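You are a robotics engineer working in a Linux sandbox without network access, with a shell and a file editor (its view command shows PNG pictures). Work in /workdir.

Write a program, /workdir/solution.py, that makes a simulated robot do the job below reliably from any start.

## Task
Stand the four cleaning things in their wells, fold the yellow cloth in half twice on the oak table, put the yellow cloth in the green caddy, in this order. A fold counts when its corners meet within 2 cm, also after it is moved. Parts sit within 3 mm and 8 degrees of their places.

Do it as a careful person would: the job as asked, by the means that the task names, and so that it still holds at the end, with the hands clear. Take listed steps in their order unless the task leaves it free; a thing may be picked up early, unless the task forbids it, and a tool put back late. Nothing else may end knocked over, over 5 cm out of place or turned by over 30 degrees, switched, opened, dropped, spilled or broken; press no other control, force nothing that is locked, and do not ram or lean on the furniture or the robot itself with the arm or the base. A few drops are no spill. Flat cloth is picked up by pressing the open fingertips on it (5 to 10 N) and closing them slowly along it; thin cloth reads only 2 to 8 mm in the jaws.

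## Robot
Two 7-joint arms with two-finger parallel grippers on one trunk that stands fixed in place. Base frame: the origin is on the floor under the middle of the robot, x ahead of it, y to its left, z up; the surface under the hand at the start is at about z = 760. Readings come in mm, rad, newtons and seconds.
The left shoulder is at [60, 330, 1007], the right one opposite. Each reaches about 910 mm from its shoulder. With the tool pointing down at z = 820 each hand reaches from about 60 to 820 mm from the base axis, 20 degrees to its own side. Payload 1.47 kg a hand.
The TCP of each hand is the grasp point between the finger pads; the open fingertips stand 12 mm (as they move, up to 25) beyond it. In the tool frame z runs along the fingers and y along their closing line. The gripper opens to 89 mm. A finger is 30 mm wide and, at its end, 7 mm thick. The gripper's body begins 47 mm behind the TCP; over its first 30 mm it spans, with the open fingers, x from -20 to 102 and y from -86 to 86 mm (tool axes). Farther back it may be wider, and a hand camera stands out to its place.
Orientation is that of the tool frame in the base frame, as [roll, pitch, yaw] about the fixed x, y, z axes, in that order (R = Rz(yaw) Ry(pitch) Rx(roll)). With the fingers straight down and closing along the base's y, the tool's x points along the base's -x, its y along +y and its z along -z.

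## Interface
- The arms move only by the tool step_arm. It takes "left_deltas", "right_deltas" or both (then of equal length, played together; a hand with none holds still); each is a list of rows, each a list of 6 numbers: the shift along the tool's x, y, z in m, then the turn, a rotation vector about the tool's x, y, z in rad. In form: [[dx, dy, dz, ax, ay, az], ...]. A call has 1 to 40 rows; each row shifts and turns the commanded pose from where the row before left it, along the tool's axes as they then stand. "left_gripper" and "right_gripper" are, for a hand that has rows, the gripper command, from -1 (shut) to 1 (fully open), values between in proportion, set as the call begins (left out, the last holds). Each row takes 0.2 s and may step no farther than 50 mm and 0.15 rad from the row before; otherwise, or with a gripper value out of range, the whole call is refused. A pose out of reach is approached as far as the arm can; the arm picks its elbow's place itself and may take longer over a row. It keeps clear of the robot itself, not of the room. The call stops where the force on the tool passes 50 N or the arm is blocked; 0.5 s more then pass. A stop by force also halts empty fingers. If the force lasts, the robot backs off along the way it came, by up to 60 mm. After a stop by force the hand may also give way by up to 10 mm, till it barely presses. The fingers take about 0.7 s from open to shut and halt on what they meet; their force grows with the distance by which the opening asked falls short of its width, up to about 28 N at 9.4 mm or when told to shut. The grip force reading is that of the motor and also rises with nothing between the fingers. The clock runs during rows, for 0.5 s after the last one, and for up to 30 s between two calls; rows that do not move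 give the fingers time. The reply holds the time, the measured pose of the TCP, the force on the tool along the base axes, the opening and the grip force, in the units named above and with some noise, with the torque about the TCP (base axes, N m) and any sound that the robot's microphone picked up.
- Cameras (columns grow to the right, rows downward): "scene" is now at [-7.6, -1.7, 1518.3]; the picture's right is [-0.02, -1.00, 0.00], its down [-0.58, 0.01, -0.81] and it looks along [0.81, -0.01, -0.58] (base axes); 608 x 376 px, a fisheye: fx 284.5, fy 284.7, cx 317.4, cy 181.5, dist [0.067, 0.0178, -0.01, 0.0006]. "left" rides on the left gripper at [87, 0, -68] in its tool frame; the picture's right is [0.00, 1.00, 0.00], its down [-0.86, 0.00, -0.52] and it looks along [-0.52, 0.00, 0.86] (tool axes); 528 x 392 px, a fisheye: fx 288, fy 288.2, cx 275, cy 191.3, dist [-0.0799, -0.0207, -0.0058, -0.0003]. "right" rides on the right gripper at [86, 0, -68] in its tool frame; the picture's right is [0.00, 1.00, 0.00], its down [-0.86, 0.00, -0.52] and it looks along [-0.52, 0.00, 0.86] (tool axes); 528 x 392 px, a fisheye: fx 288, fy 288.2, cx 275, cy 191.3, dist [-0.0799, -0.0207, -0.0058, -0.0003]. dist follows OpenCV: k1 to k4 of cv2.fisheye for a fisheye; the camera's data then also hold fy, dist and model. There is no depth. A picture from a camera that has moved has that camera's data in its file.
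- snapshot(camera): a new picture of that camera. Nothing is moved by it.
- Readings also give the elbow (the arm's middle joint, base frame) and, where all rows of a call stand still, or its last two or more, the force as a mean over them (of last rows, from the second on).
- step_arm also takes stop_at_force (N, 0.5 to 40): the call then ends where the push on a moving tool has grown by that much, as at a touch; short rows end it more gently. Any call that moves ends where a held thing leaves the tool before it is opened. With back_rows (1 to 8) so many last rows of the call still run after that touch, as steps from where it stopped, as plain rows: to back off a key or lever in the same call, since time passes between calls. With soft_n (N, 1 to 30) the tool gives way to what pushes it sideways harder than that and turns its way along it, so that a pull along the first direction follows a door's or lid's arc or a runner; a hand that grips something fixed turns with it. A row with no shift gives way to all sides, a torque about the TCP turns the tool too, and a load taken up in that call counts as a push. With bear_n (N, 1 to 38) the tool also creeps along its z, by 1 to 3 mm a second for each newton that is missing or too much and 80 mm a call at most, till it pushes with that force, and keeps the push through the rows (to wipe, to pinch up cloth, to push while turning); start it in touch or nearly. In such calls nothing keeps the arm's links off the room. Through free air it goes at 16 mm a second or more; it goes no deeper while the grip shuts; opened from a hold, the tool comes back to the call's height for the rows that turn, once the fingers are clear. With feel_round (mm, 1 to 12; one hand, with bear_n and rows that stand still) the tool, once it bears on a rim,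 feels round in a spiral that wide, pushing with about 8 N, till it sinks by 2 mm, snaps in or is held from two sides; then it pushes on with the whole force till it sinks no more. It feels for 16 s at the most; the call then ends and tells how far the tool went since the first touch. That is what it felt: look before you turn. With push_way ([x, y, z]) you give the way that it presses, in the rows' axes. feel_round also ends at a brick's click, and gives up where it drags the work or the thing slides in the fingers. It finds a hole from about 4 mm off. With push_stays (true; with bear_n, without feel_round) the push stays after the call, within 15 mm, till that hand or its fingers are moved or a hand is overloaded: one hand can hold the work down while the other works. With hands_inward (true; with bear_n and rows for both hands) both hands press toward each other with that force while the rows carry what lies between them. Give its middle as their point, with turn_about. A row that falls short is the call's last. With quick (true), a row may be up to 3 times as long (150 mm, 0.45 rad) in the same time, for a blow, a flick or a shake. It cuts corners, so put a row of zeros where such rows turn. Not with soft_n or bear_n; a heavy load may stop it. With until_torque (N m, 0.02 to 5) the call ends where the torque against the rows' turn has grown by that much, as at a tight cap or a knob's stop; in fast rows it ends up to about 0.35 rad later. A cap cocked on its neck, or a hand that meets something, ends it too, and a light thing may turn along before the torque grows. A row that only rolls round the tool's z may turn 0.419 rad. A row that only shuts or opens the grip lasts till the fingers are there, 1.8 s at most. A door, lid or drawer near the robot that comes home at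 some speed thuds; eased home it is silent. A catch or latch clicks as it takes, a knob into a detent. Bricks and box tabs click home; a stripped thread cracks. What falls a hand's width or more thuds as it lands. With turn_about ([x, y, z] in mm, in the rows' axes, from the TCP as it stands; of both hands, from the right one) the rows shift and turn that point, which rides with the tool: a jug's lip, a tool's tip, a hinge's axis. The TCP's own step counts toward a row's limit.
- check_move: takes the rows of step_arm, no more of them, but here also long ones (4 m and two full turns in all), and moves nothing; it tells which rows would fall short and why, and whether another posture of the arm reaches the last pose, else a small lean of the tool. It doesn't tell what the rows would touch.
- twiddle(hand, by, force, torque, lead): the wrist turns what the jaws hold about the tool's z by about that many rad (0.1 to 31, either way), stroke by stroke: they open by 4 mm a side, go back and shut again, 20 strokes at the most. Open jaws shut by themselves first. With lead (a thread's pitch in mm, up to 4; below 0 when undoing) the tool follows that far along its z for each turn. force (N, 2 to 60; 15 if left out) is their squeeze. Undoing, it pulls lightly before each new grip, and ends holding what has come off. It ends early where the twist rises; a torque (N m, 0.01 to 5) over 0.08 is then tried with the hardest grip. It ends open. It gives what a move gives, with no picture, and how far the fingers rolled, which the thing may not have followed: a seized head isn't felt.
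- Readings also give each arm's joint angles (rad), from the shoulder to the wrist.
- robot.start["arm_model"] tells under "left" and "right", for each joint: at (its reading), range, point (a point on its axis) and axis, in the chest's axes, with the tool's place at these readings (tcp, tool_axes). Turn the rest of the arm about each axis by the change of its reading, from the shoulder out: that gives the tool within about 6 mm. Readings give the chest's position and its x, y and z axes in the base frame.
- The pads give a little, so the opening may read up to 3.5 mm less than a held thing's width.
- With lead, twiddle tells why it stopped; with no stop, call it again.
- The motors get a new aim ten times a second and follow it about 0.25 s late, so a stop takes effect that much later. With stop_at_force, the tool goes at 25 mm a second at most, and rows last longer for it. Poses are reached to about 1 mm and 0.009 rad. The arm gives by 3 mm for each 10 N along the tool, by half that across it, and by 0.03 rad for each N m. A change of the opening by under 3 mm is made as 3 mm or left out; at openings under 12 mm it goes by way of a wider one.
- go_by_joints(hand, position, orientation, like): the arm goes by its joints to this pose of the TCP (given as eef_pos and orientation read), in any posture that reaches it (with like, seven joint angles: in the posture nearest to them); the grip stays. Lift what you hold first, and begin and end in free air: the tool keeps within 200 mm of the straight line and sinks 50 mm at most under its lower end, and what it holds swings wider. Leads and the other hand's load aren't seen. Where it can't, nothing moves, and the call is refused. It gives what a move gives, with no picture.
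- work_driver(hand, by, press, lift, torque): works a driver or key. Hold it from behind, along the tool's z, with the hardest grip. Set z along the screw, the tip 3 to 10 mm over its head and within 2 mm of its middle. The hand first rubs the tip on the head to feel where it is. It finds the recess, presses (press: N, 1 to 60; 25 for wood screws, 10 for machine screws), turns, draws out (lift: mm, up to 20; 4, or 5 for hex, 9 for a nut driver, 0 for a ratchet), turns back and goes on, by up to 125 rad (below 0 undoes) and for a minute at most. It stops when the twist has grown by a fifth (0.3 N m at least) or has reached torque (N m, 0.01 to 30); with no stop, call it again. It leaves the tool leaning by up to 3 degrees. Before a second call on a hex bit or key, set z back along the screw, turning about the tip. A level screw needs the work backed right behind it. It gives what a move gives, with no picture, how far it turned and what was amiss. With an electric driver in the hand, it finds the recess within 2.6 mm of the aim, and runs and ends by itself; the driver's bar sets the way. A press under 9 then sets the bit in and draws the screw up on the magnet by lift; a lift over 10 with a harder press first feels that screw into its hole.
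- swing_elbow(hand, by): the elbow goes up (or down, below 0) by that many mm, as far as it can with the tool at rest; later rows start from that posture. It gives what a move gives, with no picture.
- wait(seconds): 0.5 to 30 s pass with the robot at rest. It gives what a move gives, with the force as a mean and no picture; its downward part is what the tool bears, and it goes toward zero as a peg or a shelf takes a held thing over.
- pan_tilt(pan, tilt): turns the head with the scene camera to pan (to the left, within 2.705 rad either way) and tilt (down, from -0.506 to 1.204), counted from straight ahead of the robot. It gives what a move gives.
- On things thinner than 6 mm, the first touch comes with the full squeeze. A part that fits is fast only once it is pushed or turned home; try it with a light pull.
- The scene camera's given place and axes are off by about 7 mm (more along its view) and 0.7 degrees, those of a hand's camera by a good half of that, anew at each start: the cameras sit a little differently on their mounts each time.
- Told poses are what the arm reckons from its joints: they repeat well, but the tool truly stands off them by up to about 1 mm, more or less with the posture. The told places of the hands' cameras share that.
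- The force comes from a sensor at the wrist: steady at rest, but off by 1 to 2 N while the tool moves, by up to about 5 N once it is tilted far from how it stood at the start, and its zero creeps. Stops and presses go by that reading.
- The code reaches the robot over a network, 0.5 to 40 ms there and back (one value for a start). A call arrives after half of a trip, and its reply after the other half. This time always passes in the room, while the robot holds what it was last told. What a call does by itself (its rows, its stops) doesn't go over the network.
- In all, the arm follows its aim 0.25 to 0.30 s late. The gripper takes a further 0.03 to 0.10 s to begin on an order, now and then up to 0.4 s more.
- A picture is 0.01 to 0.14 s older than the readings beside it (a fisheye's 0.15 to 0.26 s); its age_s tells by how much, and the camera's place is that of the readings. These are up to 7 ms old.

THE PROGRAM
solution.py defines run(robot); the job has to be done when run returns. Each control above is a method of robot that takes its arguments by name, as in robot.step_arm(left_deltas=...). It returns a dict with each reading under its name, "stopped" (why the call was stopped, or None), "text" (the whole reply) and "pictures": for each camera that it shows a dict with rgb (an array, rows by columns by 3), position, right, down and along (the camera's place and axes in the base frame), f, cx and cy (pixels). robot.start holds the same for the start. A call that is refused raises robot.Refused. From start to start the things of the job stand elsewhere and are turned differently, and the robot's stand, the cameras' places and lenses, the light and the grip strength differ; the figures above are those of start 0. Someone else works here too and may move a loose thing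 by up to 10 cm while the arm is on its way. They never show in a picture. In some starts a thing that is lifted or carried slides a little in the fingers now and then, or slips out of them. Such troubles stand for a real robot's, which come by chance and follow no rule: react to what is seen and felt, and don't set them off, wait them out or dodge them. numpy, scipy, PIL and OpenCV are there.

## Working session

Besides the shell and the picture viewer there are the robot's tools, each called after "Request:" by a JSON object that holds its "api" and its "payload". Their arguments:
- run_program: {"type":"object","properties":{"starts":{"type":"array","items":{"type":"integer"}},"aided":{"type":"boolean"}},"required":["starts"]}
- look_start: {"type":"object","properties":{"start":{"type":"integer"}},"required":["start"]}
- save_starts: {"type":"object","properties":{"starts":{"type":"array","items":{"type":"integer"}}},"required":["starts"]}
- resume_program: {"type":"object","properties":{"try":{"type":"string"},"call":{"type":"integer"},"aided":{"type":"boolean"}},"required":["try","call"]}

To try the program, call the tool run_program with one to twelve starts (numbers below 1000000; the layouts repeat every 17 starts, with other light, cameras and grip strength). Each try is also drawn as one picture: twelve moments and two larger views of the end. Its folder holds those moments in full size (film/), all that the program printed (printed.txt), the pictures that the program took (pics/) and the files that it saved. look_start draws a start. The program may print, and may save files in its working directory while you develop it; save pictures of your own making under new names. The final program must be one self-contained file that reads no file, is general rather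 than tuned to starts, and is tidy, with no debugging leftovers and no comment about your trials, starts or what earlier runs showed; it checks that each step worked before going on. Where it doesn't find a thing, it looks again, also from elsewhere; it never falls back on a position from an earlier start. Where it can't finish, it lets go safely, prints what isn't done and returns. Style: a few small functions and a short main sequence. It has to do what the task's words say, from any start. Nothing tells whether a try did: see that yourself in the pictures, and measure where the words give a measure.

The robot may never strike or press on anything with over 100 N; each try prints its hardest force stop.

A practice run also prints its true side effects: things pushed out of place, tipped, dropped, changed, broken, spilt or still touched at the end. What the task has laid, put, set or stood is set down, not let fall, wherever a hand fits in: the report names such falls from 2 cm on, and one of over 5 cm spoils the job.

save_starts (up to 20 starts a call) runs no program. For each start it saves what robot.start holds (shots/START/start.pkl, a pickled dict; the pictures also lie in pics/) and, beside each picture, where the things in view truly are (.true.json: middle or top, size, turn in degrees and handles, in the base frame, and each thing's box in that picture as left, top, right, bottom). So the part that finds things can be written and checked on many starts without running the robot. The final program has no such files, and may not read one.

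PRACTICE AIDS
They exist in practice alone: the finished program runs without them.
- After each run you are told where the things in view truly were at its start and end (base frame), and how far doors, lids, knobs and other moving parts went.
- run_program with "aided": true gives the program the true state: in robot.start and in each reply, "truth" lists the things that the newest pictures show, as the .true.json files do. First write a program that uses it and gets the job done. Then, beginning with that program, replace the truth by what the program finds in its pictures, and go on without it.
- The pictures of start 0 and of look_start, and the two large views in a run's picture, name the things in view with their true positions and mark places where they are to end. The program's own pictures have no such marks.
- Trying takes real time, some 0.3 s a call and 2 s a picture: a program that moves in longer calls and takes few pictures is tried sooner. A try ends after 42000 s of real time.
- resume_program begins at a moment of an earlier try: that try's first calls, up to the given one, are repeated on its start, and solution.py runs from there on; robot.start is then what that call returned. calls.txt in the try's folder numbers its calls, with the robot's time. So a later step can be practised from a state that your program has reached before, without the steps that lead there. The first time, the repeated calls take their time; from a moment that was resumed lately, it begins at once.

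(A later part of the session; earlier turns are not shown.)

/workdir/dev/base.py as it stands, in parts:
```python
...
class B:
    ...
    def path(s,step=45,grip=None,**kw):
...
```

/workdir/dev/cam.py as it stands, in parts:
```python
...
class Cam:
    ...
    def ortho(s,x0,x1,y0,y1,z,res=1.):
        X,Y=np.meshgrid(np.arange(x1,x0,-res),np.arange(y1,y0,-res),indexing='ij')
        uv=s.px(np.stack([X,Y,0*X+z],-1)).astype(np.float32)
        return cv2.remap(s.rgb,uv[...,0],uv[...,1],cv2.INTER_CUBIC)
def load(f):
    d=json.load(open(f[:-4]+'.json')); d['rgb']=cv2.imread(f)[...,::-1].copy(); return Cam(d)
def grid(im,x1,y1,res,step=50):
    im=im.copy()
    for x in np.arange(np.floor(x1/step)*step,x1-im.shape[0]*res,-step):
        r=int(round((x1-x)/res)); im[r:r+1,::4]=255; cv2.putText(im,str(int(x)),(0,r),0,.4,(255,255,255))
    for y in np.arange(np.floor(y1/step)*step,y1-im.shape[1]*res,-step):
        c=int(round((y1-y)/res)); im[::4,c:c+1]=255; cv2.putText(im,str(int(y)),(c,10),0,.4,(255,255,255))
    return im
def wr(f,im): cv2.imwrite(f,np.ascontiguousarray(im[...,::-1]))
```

View /workdir/v/a.png

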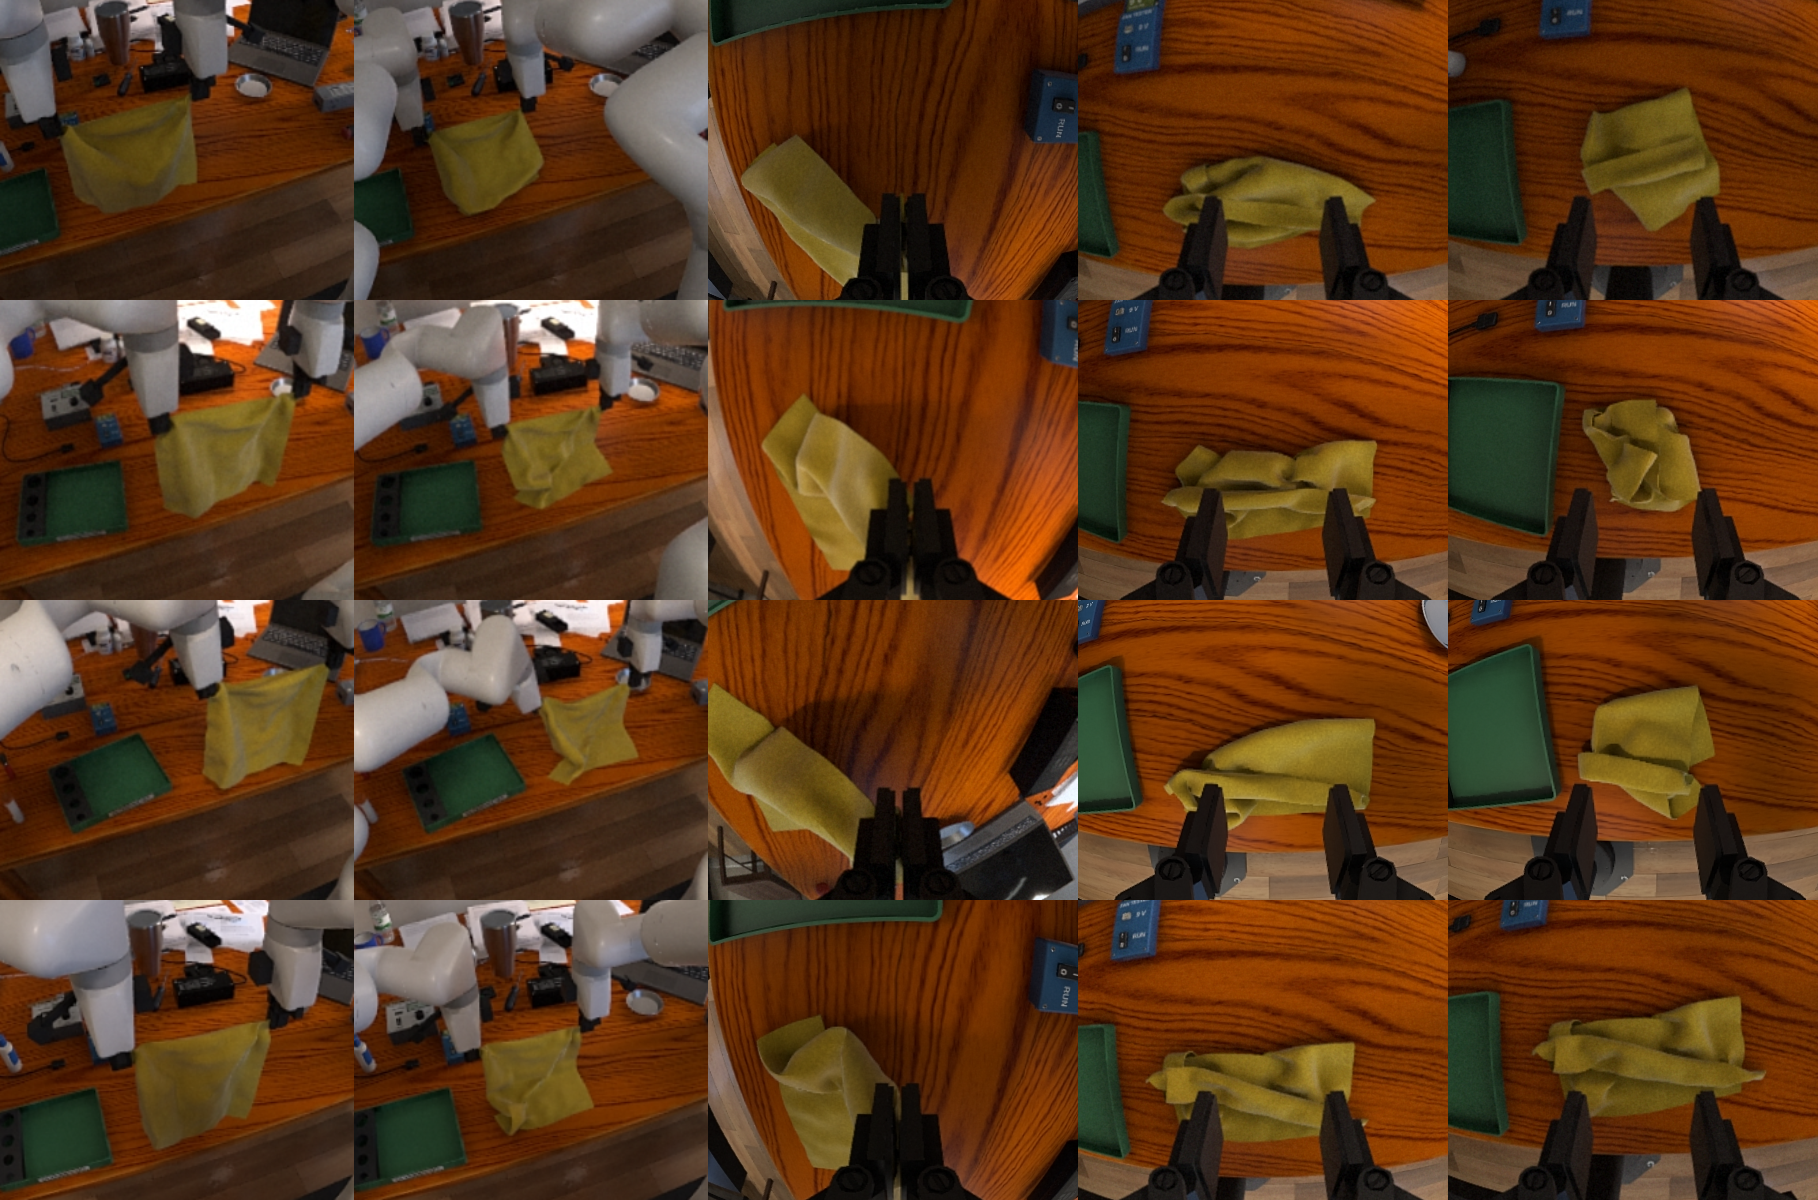

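```bash
cd /workdir; ls; ls dev runs; cat dev/b2.py; cat dev/cam.py; cat dev/e6.py
```

```text
dev
mont.py
pics
runs
shots
solution.py
start0
summ.py
v
dev:
b2.py
base.py
cam.py
e1.py
e2.py
e3.py
e4.py
e5.py
e6.py
t1.py

runs:
002_start0
003_start0
004_start0
005_start0
005_start1
005_start10
005_start3
005_start4
005_start5
006_start0
006_start12
006_start6
007_start0
007_start12
007_start4
007_start6
008_start10
008_start4
008_start5
008_start6
import numpy as np, cv2, pickle, time
from scipy.spatial.transform import Rotation as Rot
pi=np.pi
DOWN=np.diag([-1.,1,-1]); TABLE=760.
SH={'left':np.array([60.,330,1007]),'right':np.array([60.,-330,1007])}
LOG=open('log.txt','w')
def log(*a):
    print(*[np.round(x,2).tolist() if isinstance(x,(np.ndarray,float)) else x for x in a],file=LOG,flush=True)
def unit(v): return np.asarray(v,float)/np.linalg.norm(v)
def ang(v): return np.arctan2(v[1],v[0])
def dirn(a): return np.array([np.cos(a),np.sin(a)])
def wrap(a,lo=-pi,per=2*pi): return (a-lo)%per+lo
def P(xy,z,yaw,lean=(0,0)): return np.array([xy[0],xy[1],z,yaw,*lean],float)
def axes(q): return Rot.from_rotvec([q[5],-q[4],0]).as_matrix()@Rot.from_euler('z',q[3]).as_matrix()@DOWN
def tip(w): return float(np.interp(w,[0,18,31,44,67,89],[24.5,25.3,24.9,23.6,19.6,12.5]))
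def fit_yaw(h,xy,yaw,per=2*pi):
    az=ang(np.array(xy[:2])-SH[h][:2]); return wrap(yaw,az-2*pi,per)
class B:
    def __init__(s,robot):
        s.r=robot; s.s=robot.start; s.t0=time.time(); s.truth=robot.start.get('truth')
    def take(s,rep):
        if 'left_eef_pos' in rep: s.s=rep
        if rep.get('truth'): s.truth=rep['truth']
        return rep
    def pose(s,h):
        p=np.array(s.s[h+'_eef_pos'],float); R=Rot.from_euler('xyz',s.s[h+'_orientation']).as_matrix()
        z=R[:,2]; lean=z[:2]/(np.hypot(*z[:2])+1e-12)*np.arccos(np.clip(-z[2],-1,1))
        x=axes(P(p,0,0,lean)).T@R[:,0]
        guess=ang(p-SH[h])+s.s[h+'_joint angles'][6]*(1 if h=='left' else -1)-pi
        return P(p,p[2],wrap(-ang(x),guess-pi),lean)
    def rows(s,Q):
        return [[*map(float,axes(a).T@(b[:3]-a[:3])/1000),*map(float,Rot.from_matrix(axes(a).T@axes(b)).as_rotvec())] for a,b in zip(Q,Q[1:])]
    def move(s,step=45,width=None,**kw):
        ways={h:[s.pose(h),*np.atleast_2d(kw.pop(h))] for h in('left','right') if h in kw}
        full={h:[w[0]] for h,w in ways.items()}
        for k in range(len(next(iter(ways.values())))-1):
            n=max(1,*[int(np.ceil(max(np.linalg.norm((w[k+1]-w[k])[:3])/step,np.linalg.norm((w[k+1]-w[k])[3:])/0.135))) for w in ways.values()])
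            for h,w in ways.items(): full[h]+=list(np.linspace(w[k],w[k+1],n+1)[1:])
        rows={h:s.rows(f) for h,f in full.items()}
        for i in range(0,len(next(iter(rows.values()))),40):
            a={h+'_deltas':r[i:i+40] for h,r in rows.items()}
            if width is not None: a.update({h+'_gripper':float(np.clip(width/44.4-1,-1,1)) for h in rows})
            rep=s.take(s.r.step_arm(**a,**kw))
            if rep['stopped']:
                if 'as much as was asked' not in rep['stopped']: log('STOPPED',rep['stopped'][:200])
                break
        else:
            for h,w in ways.items():
                e=s.pose(h)-w[-1]
                if np.linalg.norm(e[:3])>6 or np.linalg.norm(e[3:])>.05: log('SHORT',h,e,rep['text'][:150] if not rep['text'].startswith('t:') else '')
        return rep
    def go(s,h,q,**kw): return s.move(**{h:q},**kw)
    def still(s,hs,n=3,width=None,**kw):
        a={h+'_deltas':[[0]*6]*n for h in hs}
        if width is not None: a.update({h+'_gripper':float(np.clip(width/44.4-1,-1,1)) for h in hs})
        return s.take(s.r.step_arm(**a,**kw))
    def snap(s,c): return Cam(s.take(s.r.snapshot(camera=c))['pictures'][c])
    def thing(s,name): return [x for x in s.truth if x['name']==name][0]
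    def show(s,tag='',*hs):
        log(tag,'t',s.s['t'],'wall',round(time.time()-s.t0),*[f"{h[0]} {s.s[h+'_eef_pos']} F{s.s[h+'_contact_force']} w{s.s[h+'_grip_width']} g{s.s[h+'_gripper_force']}" for h in hs or('left','right')])
    def oc(s,tag=''):
        c=s.thing('yellow cloth'); log('   cloth',tag,np.array(c['own_corners']).astype(int).tolist(),c['lies_open'],c['top_z']); return np.array(c['own_corners'])
    def pinch(s,h,q,w=55,f=7):
        s.go(h,P(q,TABLE+tip(w)+10,q[3],q[4:]),width=w)
        s.go(h,P(q,TABLE+tip(w)-8,q[3],q[4:]),stop_at_force=3,step=4)
        s.still([h],2,bear_n=f); s.still([h],2,bear_n=f,width=0)
        q=s.pose(h); q[2]+=10; s.take(s.r.step_arm(**{h+'_deltas':[[0,0,-.01,0,0,0]],h+'_gripper':-1.})); s.show('held',h)
def cmask(im):
    f=cv2.GaussianBlur(im,(0,0),1).astype(float)+2
    return (f[...,1]/f[...,0]>.64)&(f[...,1]/f[...,0]<1.1)&(f[...,2]/f[...,1]<.68)&(f[...,0]>30)
def bisect(cam,p,r=25):
    m=cmask(cam.ortho(p[0]-40,p[0]+40,p[1]-40,p[1]+40,761))
    I,J=np.nonzero(m); v=np.stack([40-I,40-J],1); v=v[np.linalg.norm(v,axis=1)<r].mean(0)
    return unit(v)
def wrist(h,q):
    z=axes(q)[:,2]; w=q[:3]-247*z-SH[h]; a=w@z
    return np.hypot(a,np.linalg.norm(w-a*z)-76)
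def reach(h,q,lim=620):
    q=q.copy(); out=unit(q[:2]-SH[h][:2])
    for _ in range(60):
        if wrist(h,q)<=lim: break
        q[4:]+=.02*out
    return q
def azim(h,p): return ang(np.asarray(p[:2])-SH[h][:2])
def front_edge(cam,y):
    f=cv2.GaussianBlur(cam.ortho(250,500,y-100,y+100,TABLE),(0,0),1).astype(float)+2
    m=((f[...,1]/f[...,0]<.6)&(f[...,2]/f[...,1]<.55)).mean(1)
    return 500-np.nonzero(m>.5)[0].max()
def caddy_right(b):
    t=b.thing('green caddy'); a=np.radians(t['yaw'])
    return t['centre'][1]-126*abs(np.sin(a))-96*abs(np.cos(a))
CENT=np.array([[586.0, -190.0], [640.0, -189.0], [547.0, -363.0], [502.0, -245.0], [473.0, -270.0], [547.0, -99.0], [468.0, -270.0], [598.0, -306.0], [684.0, -161.0], [632.0, -227.0], [577.0, -186.0], [594.0, -161.0], [608.0, -329.0], [590.0, -317.0], [550.0, -303.0], [579.0, -235.0], [564.0, -162.0]])
def which(b): return int(np.argmin(np.linalg.norm(CENT-b.thing('yellow cloth')['centre'][:2],axis=1)))
def look(b,c,z=1000):
    y=b.pose('right')[3]
    yaw=-.15 if y>-pi/2 else -pi
    q=P(c,z,yaw,-.4*dirn(yaw))
    b.go('right',reach('right',q)); return b.snap('right')
def pair(m,s,h,yl=-pi/2,yr=-1.5*pi,a=pi/2):
    m=np.array(m,float)
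    return dict(left=reach('left',P(m+s/2*dirn(a),TABLE+25+h,yl)),right=reach('right',P(m-s/2*dirn(a),TABLE+25+h,yr)))
def seq(*ps): return {h:[p[h] for p in ps] for h in ps[0]}
import numpy as np, cv2, json
class Cam:
    def __init__(s,d):
        s.rgb=d['rgb']; s.p=np.array(d['position'],float)
        M=np.column_stack([d['right'],d['down'],d['along']]); u,_,v=np.linalg.svd(M); s.R=u@v
        s.f=np.array([d['f'],d['fy']]); s.c=np.array([d['cx'],d['cy']]); s.k=np.array(d['dist'])
    def bend(s,t):
        q=t*t; return t*(1+q*(s.k[0]+q*(s.k[1]+q*(s.k[2]+q*s.k[3]))))
    def px(s,P):
        v=(np.asarray(P,float)-s.p)@s.R; r=np.hypot(v[...,0],v[...,1])+1e-9; t=np.arctan2(r,v[...,2])
        return v[...,:2]*(np.where(t<1.3,s.bend(t),9)/r)[...,None]*s.f+s.c
    def ray(s,uv):
        w=(np.asarray(uv,float)-s.c)/s.f; r=np.hypot(w[...,0],w[...,1])+1e-9
        T=np.linspace(0,1.3,600); t=np.interp(r,s.bend(T),T)
        return np.concatenate([w*(np.sin(t)/r)[...,None],np.cos(t)[...,None]],-1)@s.R.T
    def at(s,uv,z):
        d=s.ray(uv); return s.p+d*((z-s.p[2])/d[...,2])[...,None]
    def ortho(s,x0,x1,y0,y1,z,res=1.):
        X,Y=np.meshgrid(np.arange(x1,x0,-res),np.arange(y1,y0,-res),indexing='ij')
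        uv=s.px(np.stack([X,Y,0*X+z],-1)).astype(np.float32)
        return cv2.remap(s.rgb,uv[...,0],uv[...,1],cv2.INTER_CUBIC)
def load(f):
    d=json.load(open(f[:-4]+'.json')); d['rgb']=cv2.imread(f)[...,::-1].copy(); return Cam(d)
def grid(im,x1,y1,res,step=50):
    im=im.copy()
    for x in np.arange(np.floor(x1/step)*step,x1-im.shape[0]*res,-step):
        r=int(round((x1-x)/res)); im[r:r+1,::4]=255; cv2.putText(im,str(int(x)),(0,r),0,.4,(255,255,255))
    for y in np.arange(np.floor(y1/step)*step,y1-im.shape[1]*res,-step):
        c=int(round((y1-y)/res)); im[::4,c:c+1]=255; cv2.putText(im,str(int(y)),(c,10),0,.4,(255,255,255))
    return im
def wr(f,im): cv2.imwrite(f,np.ascontiguousarray(im[...,::-1]))
def spread(b,inset,w):
    c=np.array(b.thing('yellow cloth')['centre']); yl=caddy_right(b)-55
    b.move(right=P(c,1000,-.1,(-.4,0)),left=P([400,200],1050,-1.2))
    cam=b.snap('right'); oc=b.oc(); xe=front_edge(cam,c[1]); log('xe',xe,'yl',yl)
    if np.linalg.norm(oc[3][:2]-SH['left'][:2])>706:
        d=bisect(cam,oc[3]); yaw=wrap(ang(d),-2*pi); p=oc[3][:2]+14*d
        b.go('right',reach('right',P(p,860,yaw),640),width=50); b.pinch('right',P(p,0,yaw),w=50)
        gy=min(c[1]+160,yl); goal=np.array([min(p[0],60+np.sqrt(680**2-(330-gy)**2)),gy]); y2=-pi/2; log('goal',goal)
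        b.go('right',[P(p,850,yaw),P(goal-[0,30],840,y2),P(goal,793,y2)],step=25)
        b.still(['right'],3,width=50); b.go('right',P(goal,880,y2))
        cam=look(b,c+[0,40,0]); oc=b.oc()
    Q={}
    for h,k in(('left',3),('right',2)):
        d=bisect(cam,oc[k]); p=oc[k][:2]+inset*d
        yaw=min(wrap(ang(d),-1.5*pi),azim(h,p)-.1) if h=='left' else max(wrap(ang(d),-2.5*pi),azim(h,p)-2*pi+.15)
        Q[h]=P(p,860,yaw)
    b.move(**Q,width=w)
    for h in Q: b.pinch(h,Q[h],w=w)
    return xe,yl
def rep(b,tag):
    b.snap('scene'); c=b.thing('yellow cloth'); o=np.array(c['own_corners'])
    log(tag,'open',c['lies_open'],'sides',np.linalg.norm(o-np.roll(o,-1,0),axis=1).round(),'c0,c1',o[:2].astype(int).tolist(),'t',b.s['t'])
def run(robot):
    b=B(robot); st=which(b)
    inset,w={6:(2,40),5:(8,45),4:(2,40),10:(8,45)}[st]
    robot.pan_tilt(pan=-.35,tilt=.85)
    xe,yl=spread(b,inset,w)
    y=min(yl-140,-150); H=290
    b.move(**seq({h:reach(h,b.pose(h)+[0,0,90,0,0,0]) for h in SH},pair([xe+60,y],225,H)),step=30); b.oc()
    s=225
    while s<320:
        s+=8; b.move(**pair([xe+60,y],s,H)); f=(b.s['right_contact_force'][1]-b.s['left_contact_force'][1])/2
        o=np.array(b.thing('yellow cloth')['own_corners']); log('span',s,f,np.linalg.norm(o[2]-o[3]))
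        if f>.7: break
    s-=10
    S=lambda *pts:seq(*[pair([xe+x,y],s,h) for x,h in pts])
    b.move(**S((60,H))); rep(b,'hang')
    b.move(**S((-60,H),(-50,60),(60,30),(290,15)),step=25); rep(b,'edge')
    b.move(**S((290,H),(330,H)),step=40); b.move(**S((290,H-40),(220,H-75),(30,15)),step=25); rep(b,'toward')
    b.move(**S((30,H),(-20,H)),step=40); b.move(**S((40,H-40),(110,H-80),(290,15)),step=48); rep(b,'fast away')
    b.move(**S((290,H),(330,H)),step=40); b.move(**S((250,H-50),(150,100),(30,15)),step=48); rep(b,'fast toward')
    b.move(**S((30,6))); b.still(SH,3,width=45); b.move(**{h:reach(h,b.pose(h)+[0,0,110,0,0,0]) for h in SH},step=25)
    b.go('left',P([400,200],1050,-1.2)); look(b,[xe+170,y]); rep(b,'free'); b.oc()
```

```bash
cd /workdir; ls runs/008_start4/pics runs/008_start5/pics | grep png; cat mont.py; cat runs/008_start4/log.txt; python mont.py v/a.png 3 1 $(ls runs/008_start4/pics/*.png | tail -8)
```

```text
000_left.png
000_right.png
000_scene.png
004_right.png
018_right.png
047_scene.png
050_scene.png
054_scene.png
057_scene.png
061_scene.png
068_right.png
069_scene.png
000_left.png
000_right.png
000_scene.png
004_right.png
018_right.png
044_scene.png
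047_scene.png
051_scene.png
055_scene.png
059_scene.png
066_right.png
067_scene.png
import sys,cv2,numpy as np
def mont(files,out,cols=3,scale=1.0):
    ims=[cv2.imread(f) for f in files]
    ims=[cv2.resize(i,None,fx=scale,fy=scale,interpolation=cv2.INTER_CUBIC if scale>1 else cv2.INTER_AREA) for i in ims]
    h=max(i.shape[0] for i in ims);w=max(i.shape[1] for i in ims)
    rows=(len(ims)+cols-1)//cols
    M=np.zeros((rows*h,cols*w,3),np.uint8)
    for k,i in enumerate(ims):
        cv2.putText(i,files[k][-34:],(3,12),0,0.4,(0,255,255),1)
        M[k//cols*h:k//cols*h+i.shape[0],k%cols*w:k%cols*w+i.shape[1]]=i
    cv2.imwrite(out,M)
if __name__=='__main__':
    mont(sys.argv[4:],sys.argv[1],int(sys.argv[2]),float(sys.argv[3]))
   cloth  [[504, -208, 761], [432, -256, 761], [405, -385, 761], [579, -250, 761]] 0.27 823.0
xe 334 yl -20.0
held t 23.6 wall 92 r [569.0, -259.4, 791.4] F[-0.5, -0.3, 0.0] w3.2 g3.1
goal [568.89, -110.0]
   cloth  [[505, -208, 761], [431, -256, 761], [609, -362, 761], [578, -87, 771]] 0.44 808.0
held t 42.7 wall 173 l [577.2, -88.7, 790.6] F[0.3, -0.2, -0.3] w0.4 g27.6
held t 49.0 wall 210 r [607.5, -360.6, 790.4] F[-0.3, -0.1, -0.3] w2.1 g27.8
   cloth  [[384, -26, 798], [310, -244, 804], [393, -271, 1058], [393, -59, 1072]] 0.24 1072.0
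span 233 -0.15 219.51
span 241 0.05 226.5
span 249 0.15 235.48
span 257 0.1 244.46
span 265 0.3 250.39
span 273 -0.05 260.43
span 281 -0.25 267.42
span 289 0.2 275.47
span 297 0.35 283.4
span 305 1.45 290.44
hang open 0.15 sides [270.0, 269.0, 282.0, 278.0] c0,c1 [[457, -19, 802], [356, -269, 794]] t 61.2
edge open 0.94 sides [291.0, 271.0, 282.0, 280.0] c0,c1 [[345, -12, 762], [354, -303, 762]] t 67.8
toward open 0.85 sides [293.0, 258.0, 280.0, 247.0] c0,c1 [[607, 8, 761], [619, -285, 761]] t 74.6
fast away open 0.93 sides [293.0, 271.0, 281.0, 266.0] c0,c1 [[362, 2, 762], [355, -291, 762]] t 79.6
fast toward open 0.87 sides [294.0, 256.0, 283.0, 236.0] c0,c1 [[594, 15, 761], [617, -278, 761]] t 85.3
free open 0.89 sides [294.0, 246.0, 292.0, 239.0] c0,c1 [[594, 15, 761], [617, -278, 761]] t 95.6
   cloth  [[594, 15, 761], [617, -278, 761], [373, -307, 773], [357, -15, 774]] 0.89 780.0
```

View /workdir/v/a.png

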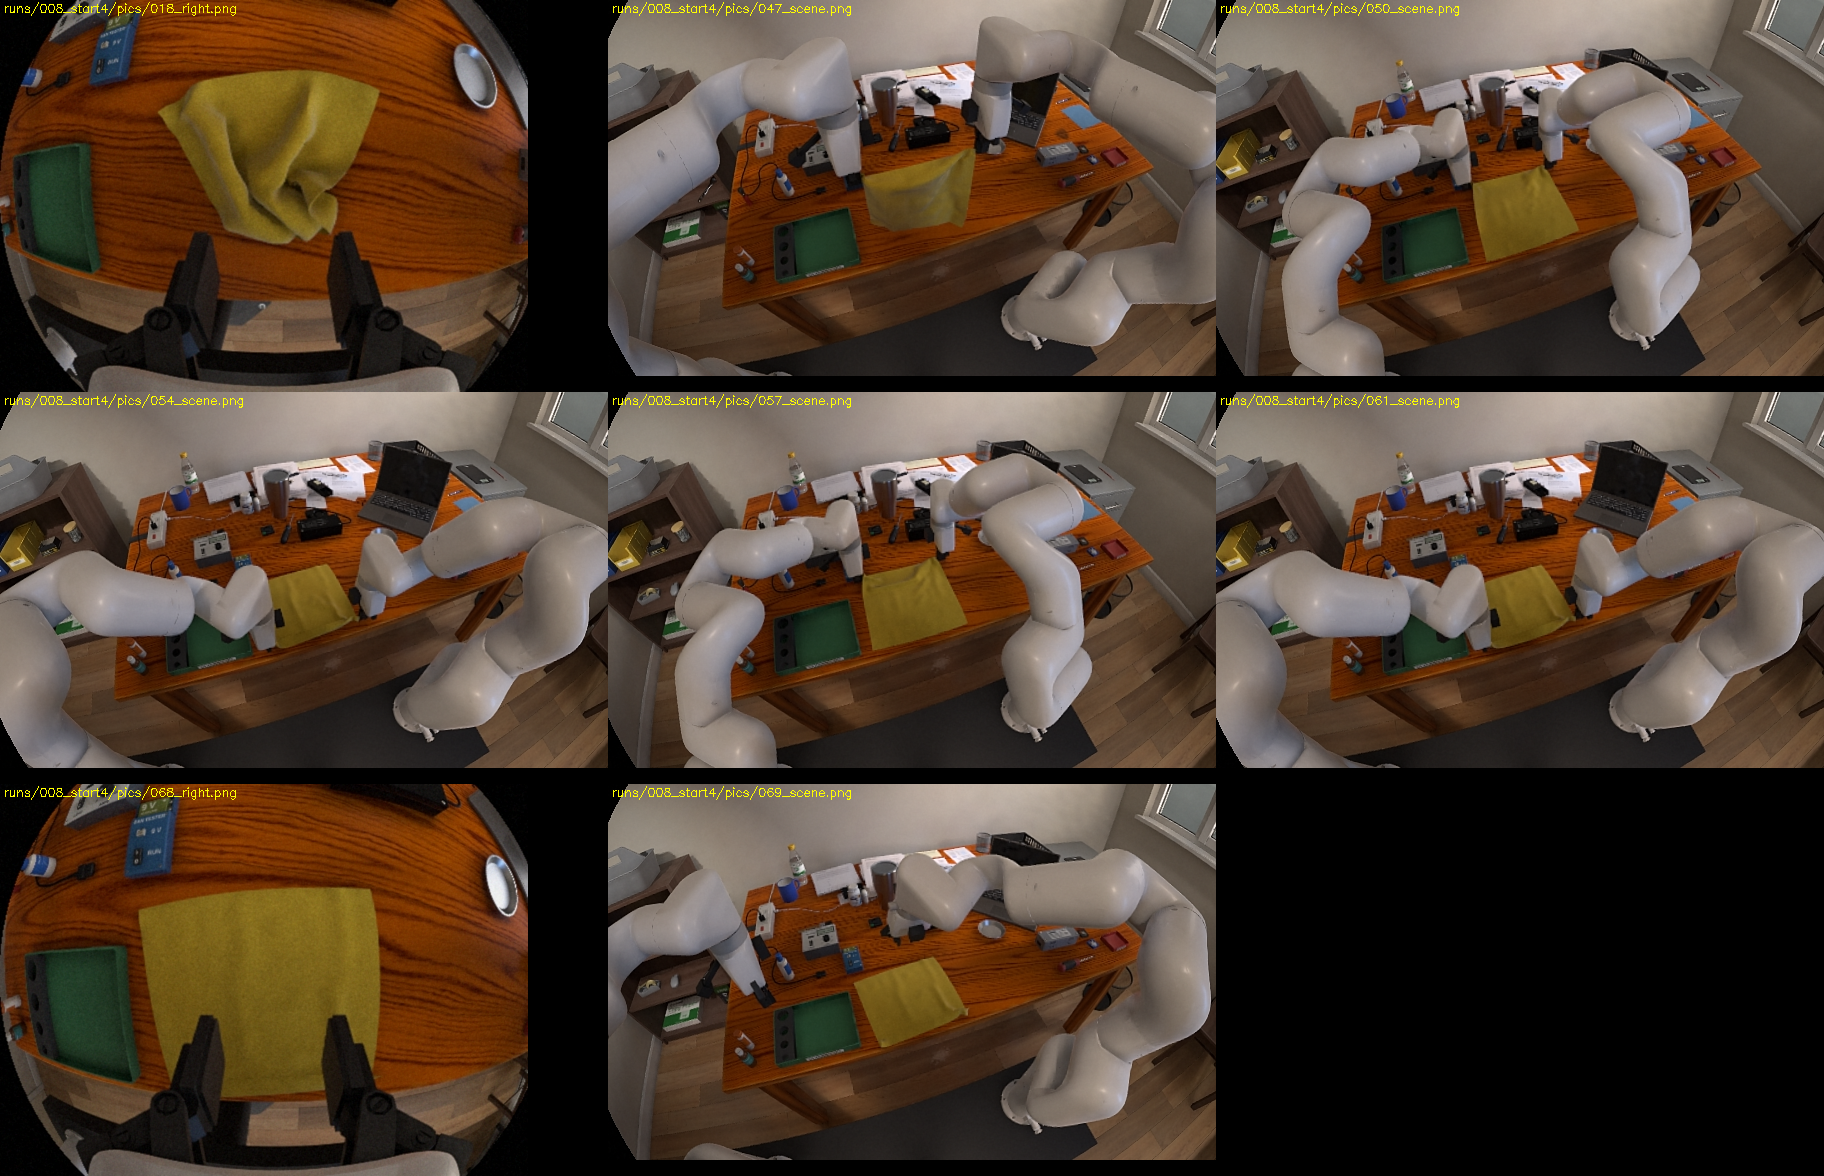

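```bash
cd /workdir; cat > v/z.py <<'E'
import sys; sys.path.insert(0,'dev')
from cam import *
ims=[]
for f in ['runs/008_start4/pics/050_scene.png','runs/008_start4/pics/057_scene.png','runs/008_start4/pics/069_scene.png','runs/008_start4/pics/068_right.png']:
    c=load(f); ims.append(grid(c.ortho(300,700,-360,80,761,.6),700,80,.6))
wr('v/a.png',np.vstack([np.hstack(ims[:2]),np.hstack(ims[2:])]))
E
python v/z.py; cat runs/008_start5/log.txt runs/008_start6/log.txt runs/008_start10/log.txt
```

```text
   cloth  [[581, -36, 768], [516, -81, 761], [515, -222, 761], [649, -79, 762]] 0.25 813.0
xe 380 yl 79.4
held t 15.1 wall 49 r [639.7, -89.2, 789.6] F[-0.1, 0.1, -0.1] w2.5 g26.8
goal [639.2, 61.0]
   cloth  [[586, -43, 761], [516, -81, 761], [625, -211, 761], [649, 61, 765]] 0.39 810.0
held t 39.7 wall 164 l [645.1, 53.2, 791.7] F[0.1, 0.0, -0.2] w2.5 g8.9
held t 45.5 wall 213 r [618.1, -208.3, 790.2] F[0.0, -0.1, 0.1] w1.6 g27.3
   cloth  [[422, -7, 819], [368, -232, 827], [439, -265, 1050], [441, -34, 1056]] 0.2 1071.0
span 233 0.25 239.08
span 241 0.25 247.1
span 249 0.2 255.07
span 257 0.25 263.07
span 265 0.15 270.09
span 273 0.55 279.06
span 281 0.75 287.06
hang open 0.12 sides [273.0, 235.0, 278.0, 253.0] c0,c1 [[458, -14, 804], [413, -283, 818]] t 56.1
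edge open 0.82 sides [292.0, 245.0, 275.0, 250.0] c0,c1 [[423, 5, 761], [426, -287, 762]] t 62.6
toward open 0.79 sides [292.0, 225.0, 277.0, 236.0] c0,c1 [[646, 1, 765], [636, -291, 761]] t 69.4
fast away open 0.82 sides [293.0, 237.0, 278.0, 245.0] c0,c1 [[425, 6, 761], [433, -287, 766]] t 74.5
fast toward open 0.78 sides [294.0, 219.0, 273.0, 235.0] c0,c1 [[644, 2, 765], [632, -292, 761]] t 79.6
free open 0.82 sides [294.0, 205.0, 287.0, 243.0] c0,c1 [[643, 1, 765], [631, -293, 761]] t 88.4
   cloth  [[643, 1, 765], [631, -293, 761], [426, -298, 761], [400, -12, 766]] 0.82 783.0
   cloth  [[474, -204, 768], [436, -270, 761], [483, -402, 761], [534, -187, 761]] 0.27 812.0
xe 381 yl -113.13
held t 27.2 wall 87 l [532.3, -188.4, 788.9] F[0.0, 0.2, 0.2] w0.6 g0.1
held t 32.3 wall 114 r [484.0, -400.5, 794.4] F[0.1, 0.1, -0.4] w2.6 g27.6
   cloth  [[463, -325, 762], [446, -408, 809], [442, -362, 1055], [520, -345, 803]] 0.12 1068.0
span 233 -0.05 263.92
span 241 -0.2 263.97
span 249 -0.3 263.66
span 257 0.05 264.33
span 265 -0.15 263.81
span 273 -0.15 264.06
span 281 -0.35 263.62
span 289 -0.2 263.25
span 297 -0.1 262.47
span 305 -0.2 264.25
span 313 -0.15 264.21
span 321 -0.1 263.03
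hang open 0.12 sides [129.0, 251.0, 264.0, 74.0] c0,c1 [[466, -326, 761], [441, -444, 806]] t 44.9
edge open 0.42 sides [214.0, 255.0, 269.0, 106.0] c0,c1 [[359, -320, 670], [434, -498, 762]] t 51.6
toward open 0.35 sides [149.0, 228.0, 259.0, 126.0] c0,c1 [[541, -354, 761], [630, -473, 761]] t 58.3
fast away open 0.36 sides [151.0, 246.0, 258.0, 93.0] c0,c1 [[515, -348, 761], [435, -476, 769]] t 64.0
fast toward open 0.34 sides [99.0, 229.0, 253.0, 84.0] c0,c1 [[591, -378, 761], [631, -469, 761]] t 69.8
free open 0.35 sides [99.0, 237.0, 263.0, 84.0] c0,c1 [[591, -378, 761], [631, -469, 761]] t 79.7
   cloth  [[591, -378, 761], [631, -469, 761], [403, -404, 771], [656, -339, 797]] 0.35 797.0
   cloth  [[580, -130, 769], [535, -189, 761], [580, -310, 761], [661, -107, 761]] 0.27 819.0
xe 429 yl -35.66
held t 23.2 wall 87 r [652.1, -117.7, 791.8] F[-0.1, 0.2, -0.1] w2.4 g11.4
goal [633.32, -35.66]
   cloth  [[590, -131, 764], [535, -189, 761], [689, -277, 761], [645, -10, 762]] 0.39 811.0
```

View /workdir/v/a.png

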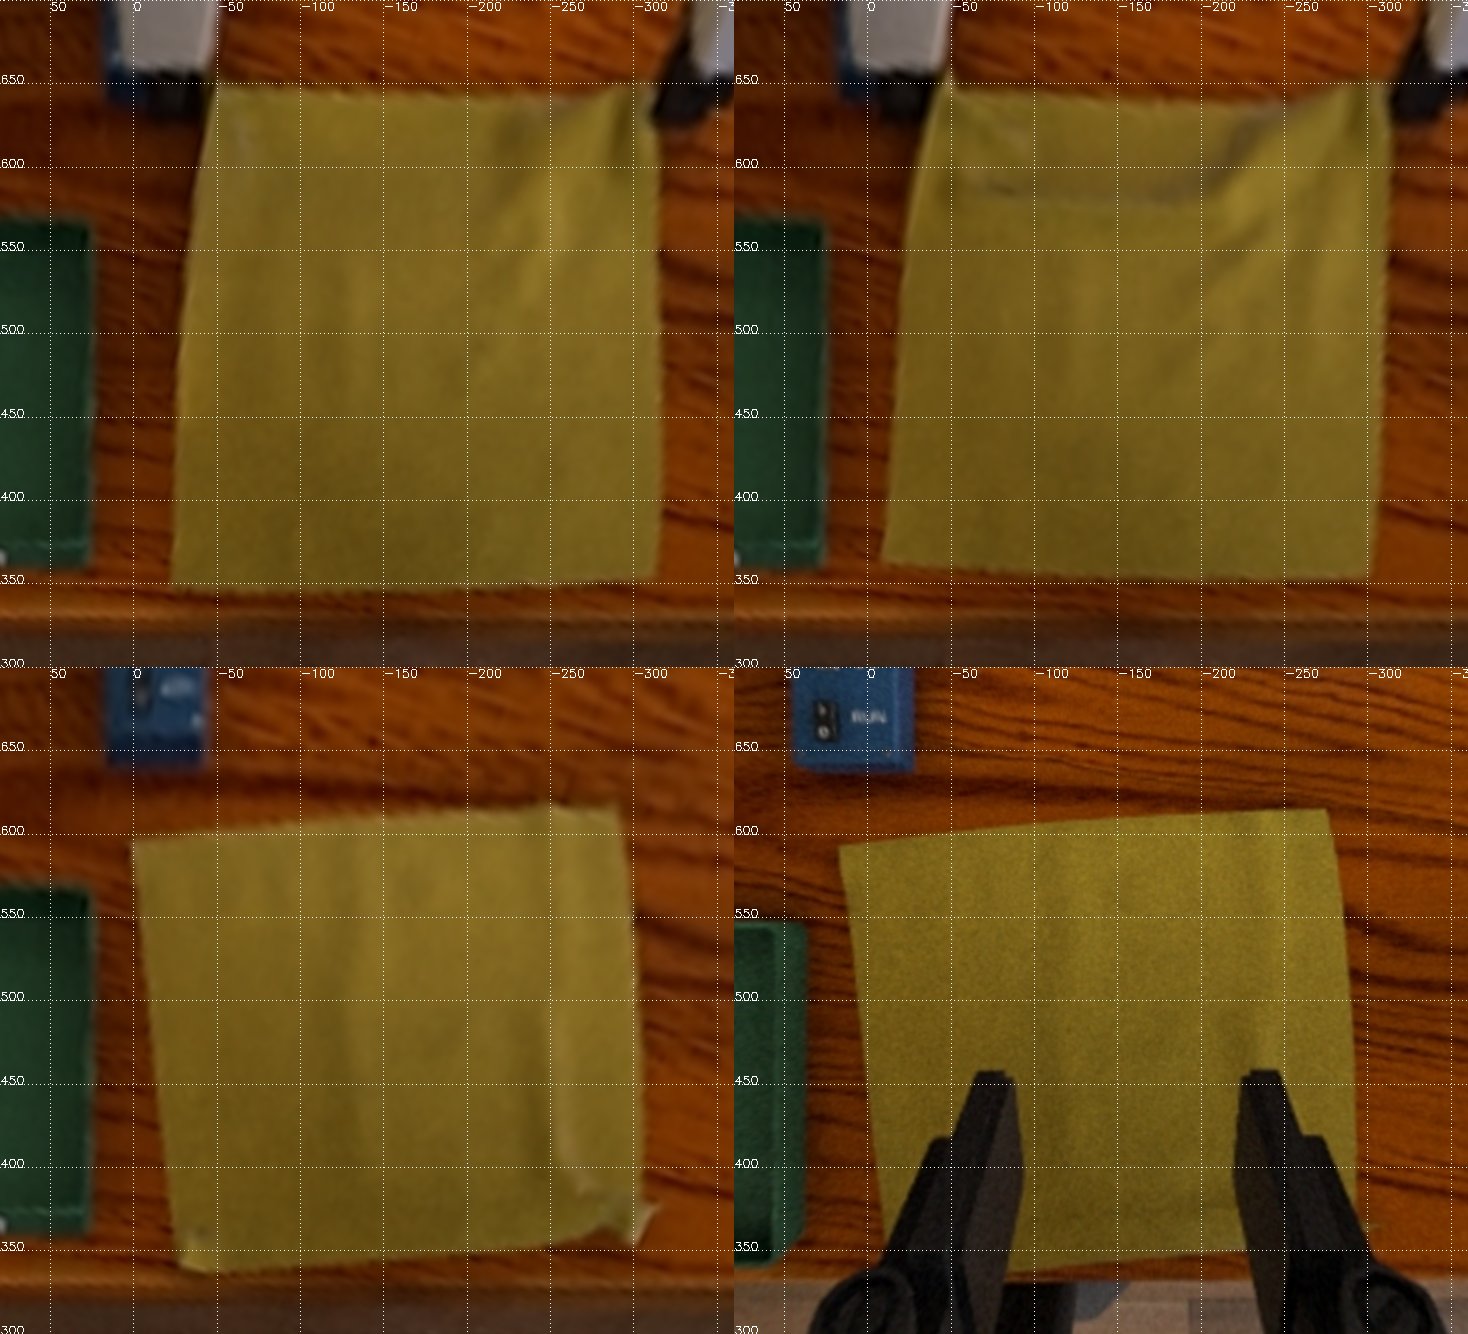

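```bash
cd /workdir; cat runs/008_start6/calls.txt | sed -n 1,24p | cut -c1-200; python - <<'E'
import sys,json,glob; sys.path.insert(0,'dev')
from cam import *
for s in range(17):
    f=f'shots/{s}/pics/000_scene.png'
    c=load(f); T=json.load(open(f[:-4]+'.true.json'))
    if isinstance(T,dict): T=T.get('things',T)
    d={t['name']:t for t in T}
    if s==0: print([ (k,v) for k,v in d.items() if 'cloth' in k or 'caddy' in k], list(d))
    t=d['green caddy']; a=np.radians(t['yaw']); cr=t['centre'][1]-126*abs(np.sin(a))-96*abs(np.cos(a)); cn=t['centre'][0]-126*abs(np.cos(a))-96*abs(np.sin(a))
    ft=[v for k,v in d.items() if 'tester' in k]
    print(s,'caddy',np.round(t['centre'][:2]),round(t['yaw']),'right',round(cr),'near',round(cn),'tester',np.round(ft[0]['centre'][:2]) if ft else None,'xe~',round(ft[0]['centre'][0]-353) if ft else None,'cloth',np.round(d['yellow cloth']['centre'][:2]))
E
```

```text
1 1.2 s pan_tilt
2 9.3 s step_arm
3 9.3 s snapshot
4 17.3 s step_arm
5 18.4 s step_arm
6 19.9 s step_arm
7 20.8 s step_arm
8 26.5 s step_arm
9 27.2 s step_arm
10 28.2 s step_arm
11 29.7 s step_arm
12 30.6 s step_arm
13 31.5 s step_arm
14 32.3 s step_arm
15 35.1 s step_arm
16 35.9 s step_arm
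17 36.8 s step_arm
18 37.5 s step_arm
19 38.2 s step_arm
20 38.9 s step_arm
21 39.7 s step_arm
22 40.4 s step_arm
23 41.2 s step_arm
24 42.0 s step_arm
[('green caddy', {'name': 'green caddy', 'top': [557.0, 217.0, 764.0], 'size': [186.0, 184.0], 'yaw': -87.0}), ('yellow cloth', {'name': 'yellow cloth', 'centre': [586.0, -190.0, 775.0], 'corners': [[700.0, -167.0, 762.0], [541.0, -100.0, 772.0], [543.0, -313.0, 761.0], [586.0, -314.0, 763.0]], 'top_z': 813.0, 'own_corners': [[614.0, -122.0, 767.0], [551.0, -170.0, 761.0], [543.0, -313.0, 761.0], [700.0, -167.0, 762.0]], 'lies_open': 0.27, 'box': [346, 238, 411, 276]})] ['green caddy', 'screen spray', 'alcohol bottle', 'swab tube', 'lens brush', 'yellow cloth', 'fan tester switch', 'fan tester', 'mains connector', 'fan tester battery']Traceback (most recent call last):
  File "<stdin>", line 9, in <module>
KeyError: 'centre'
```

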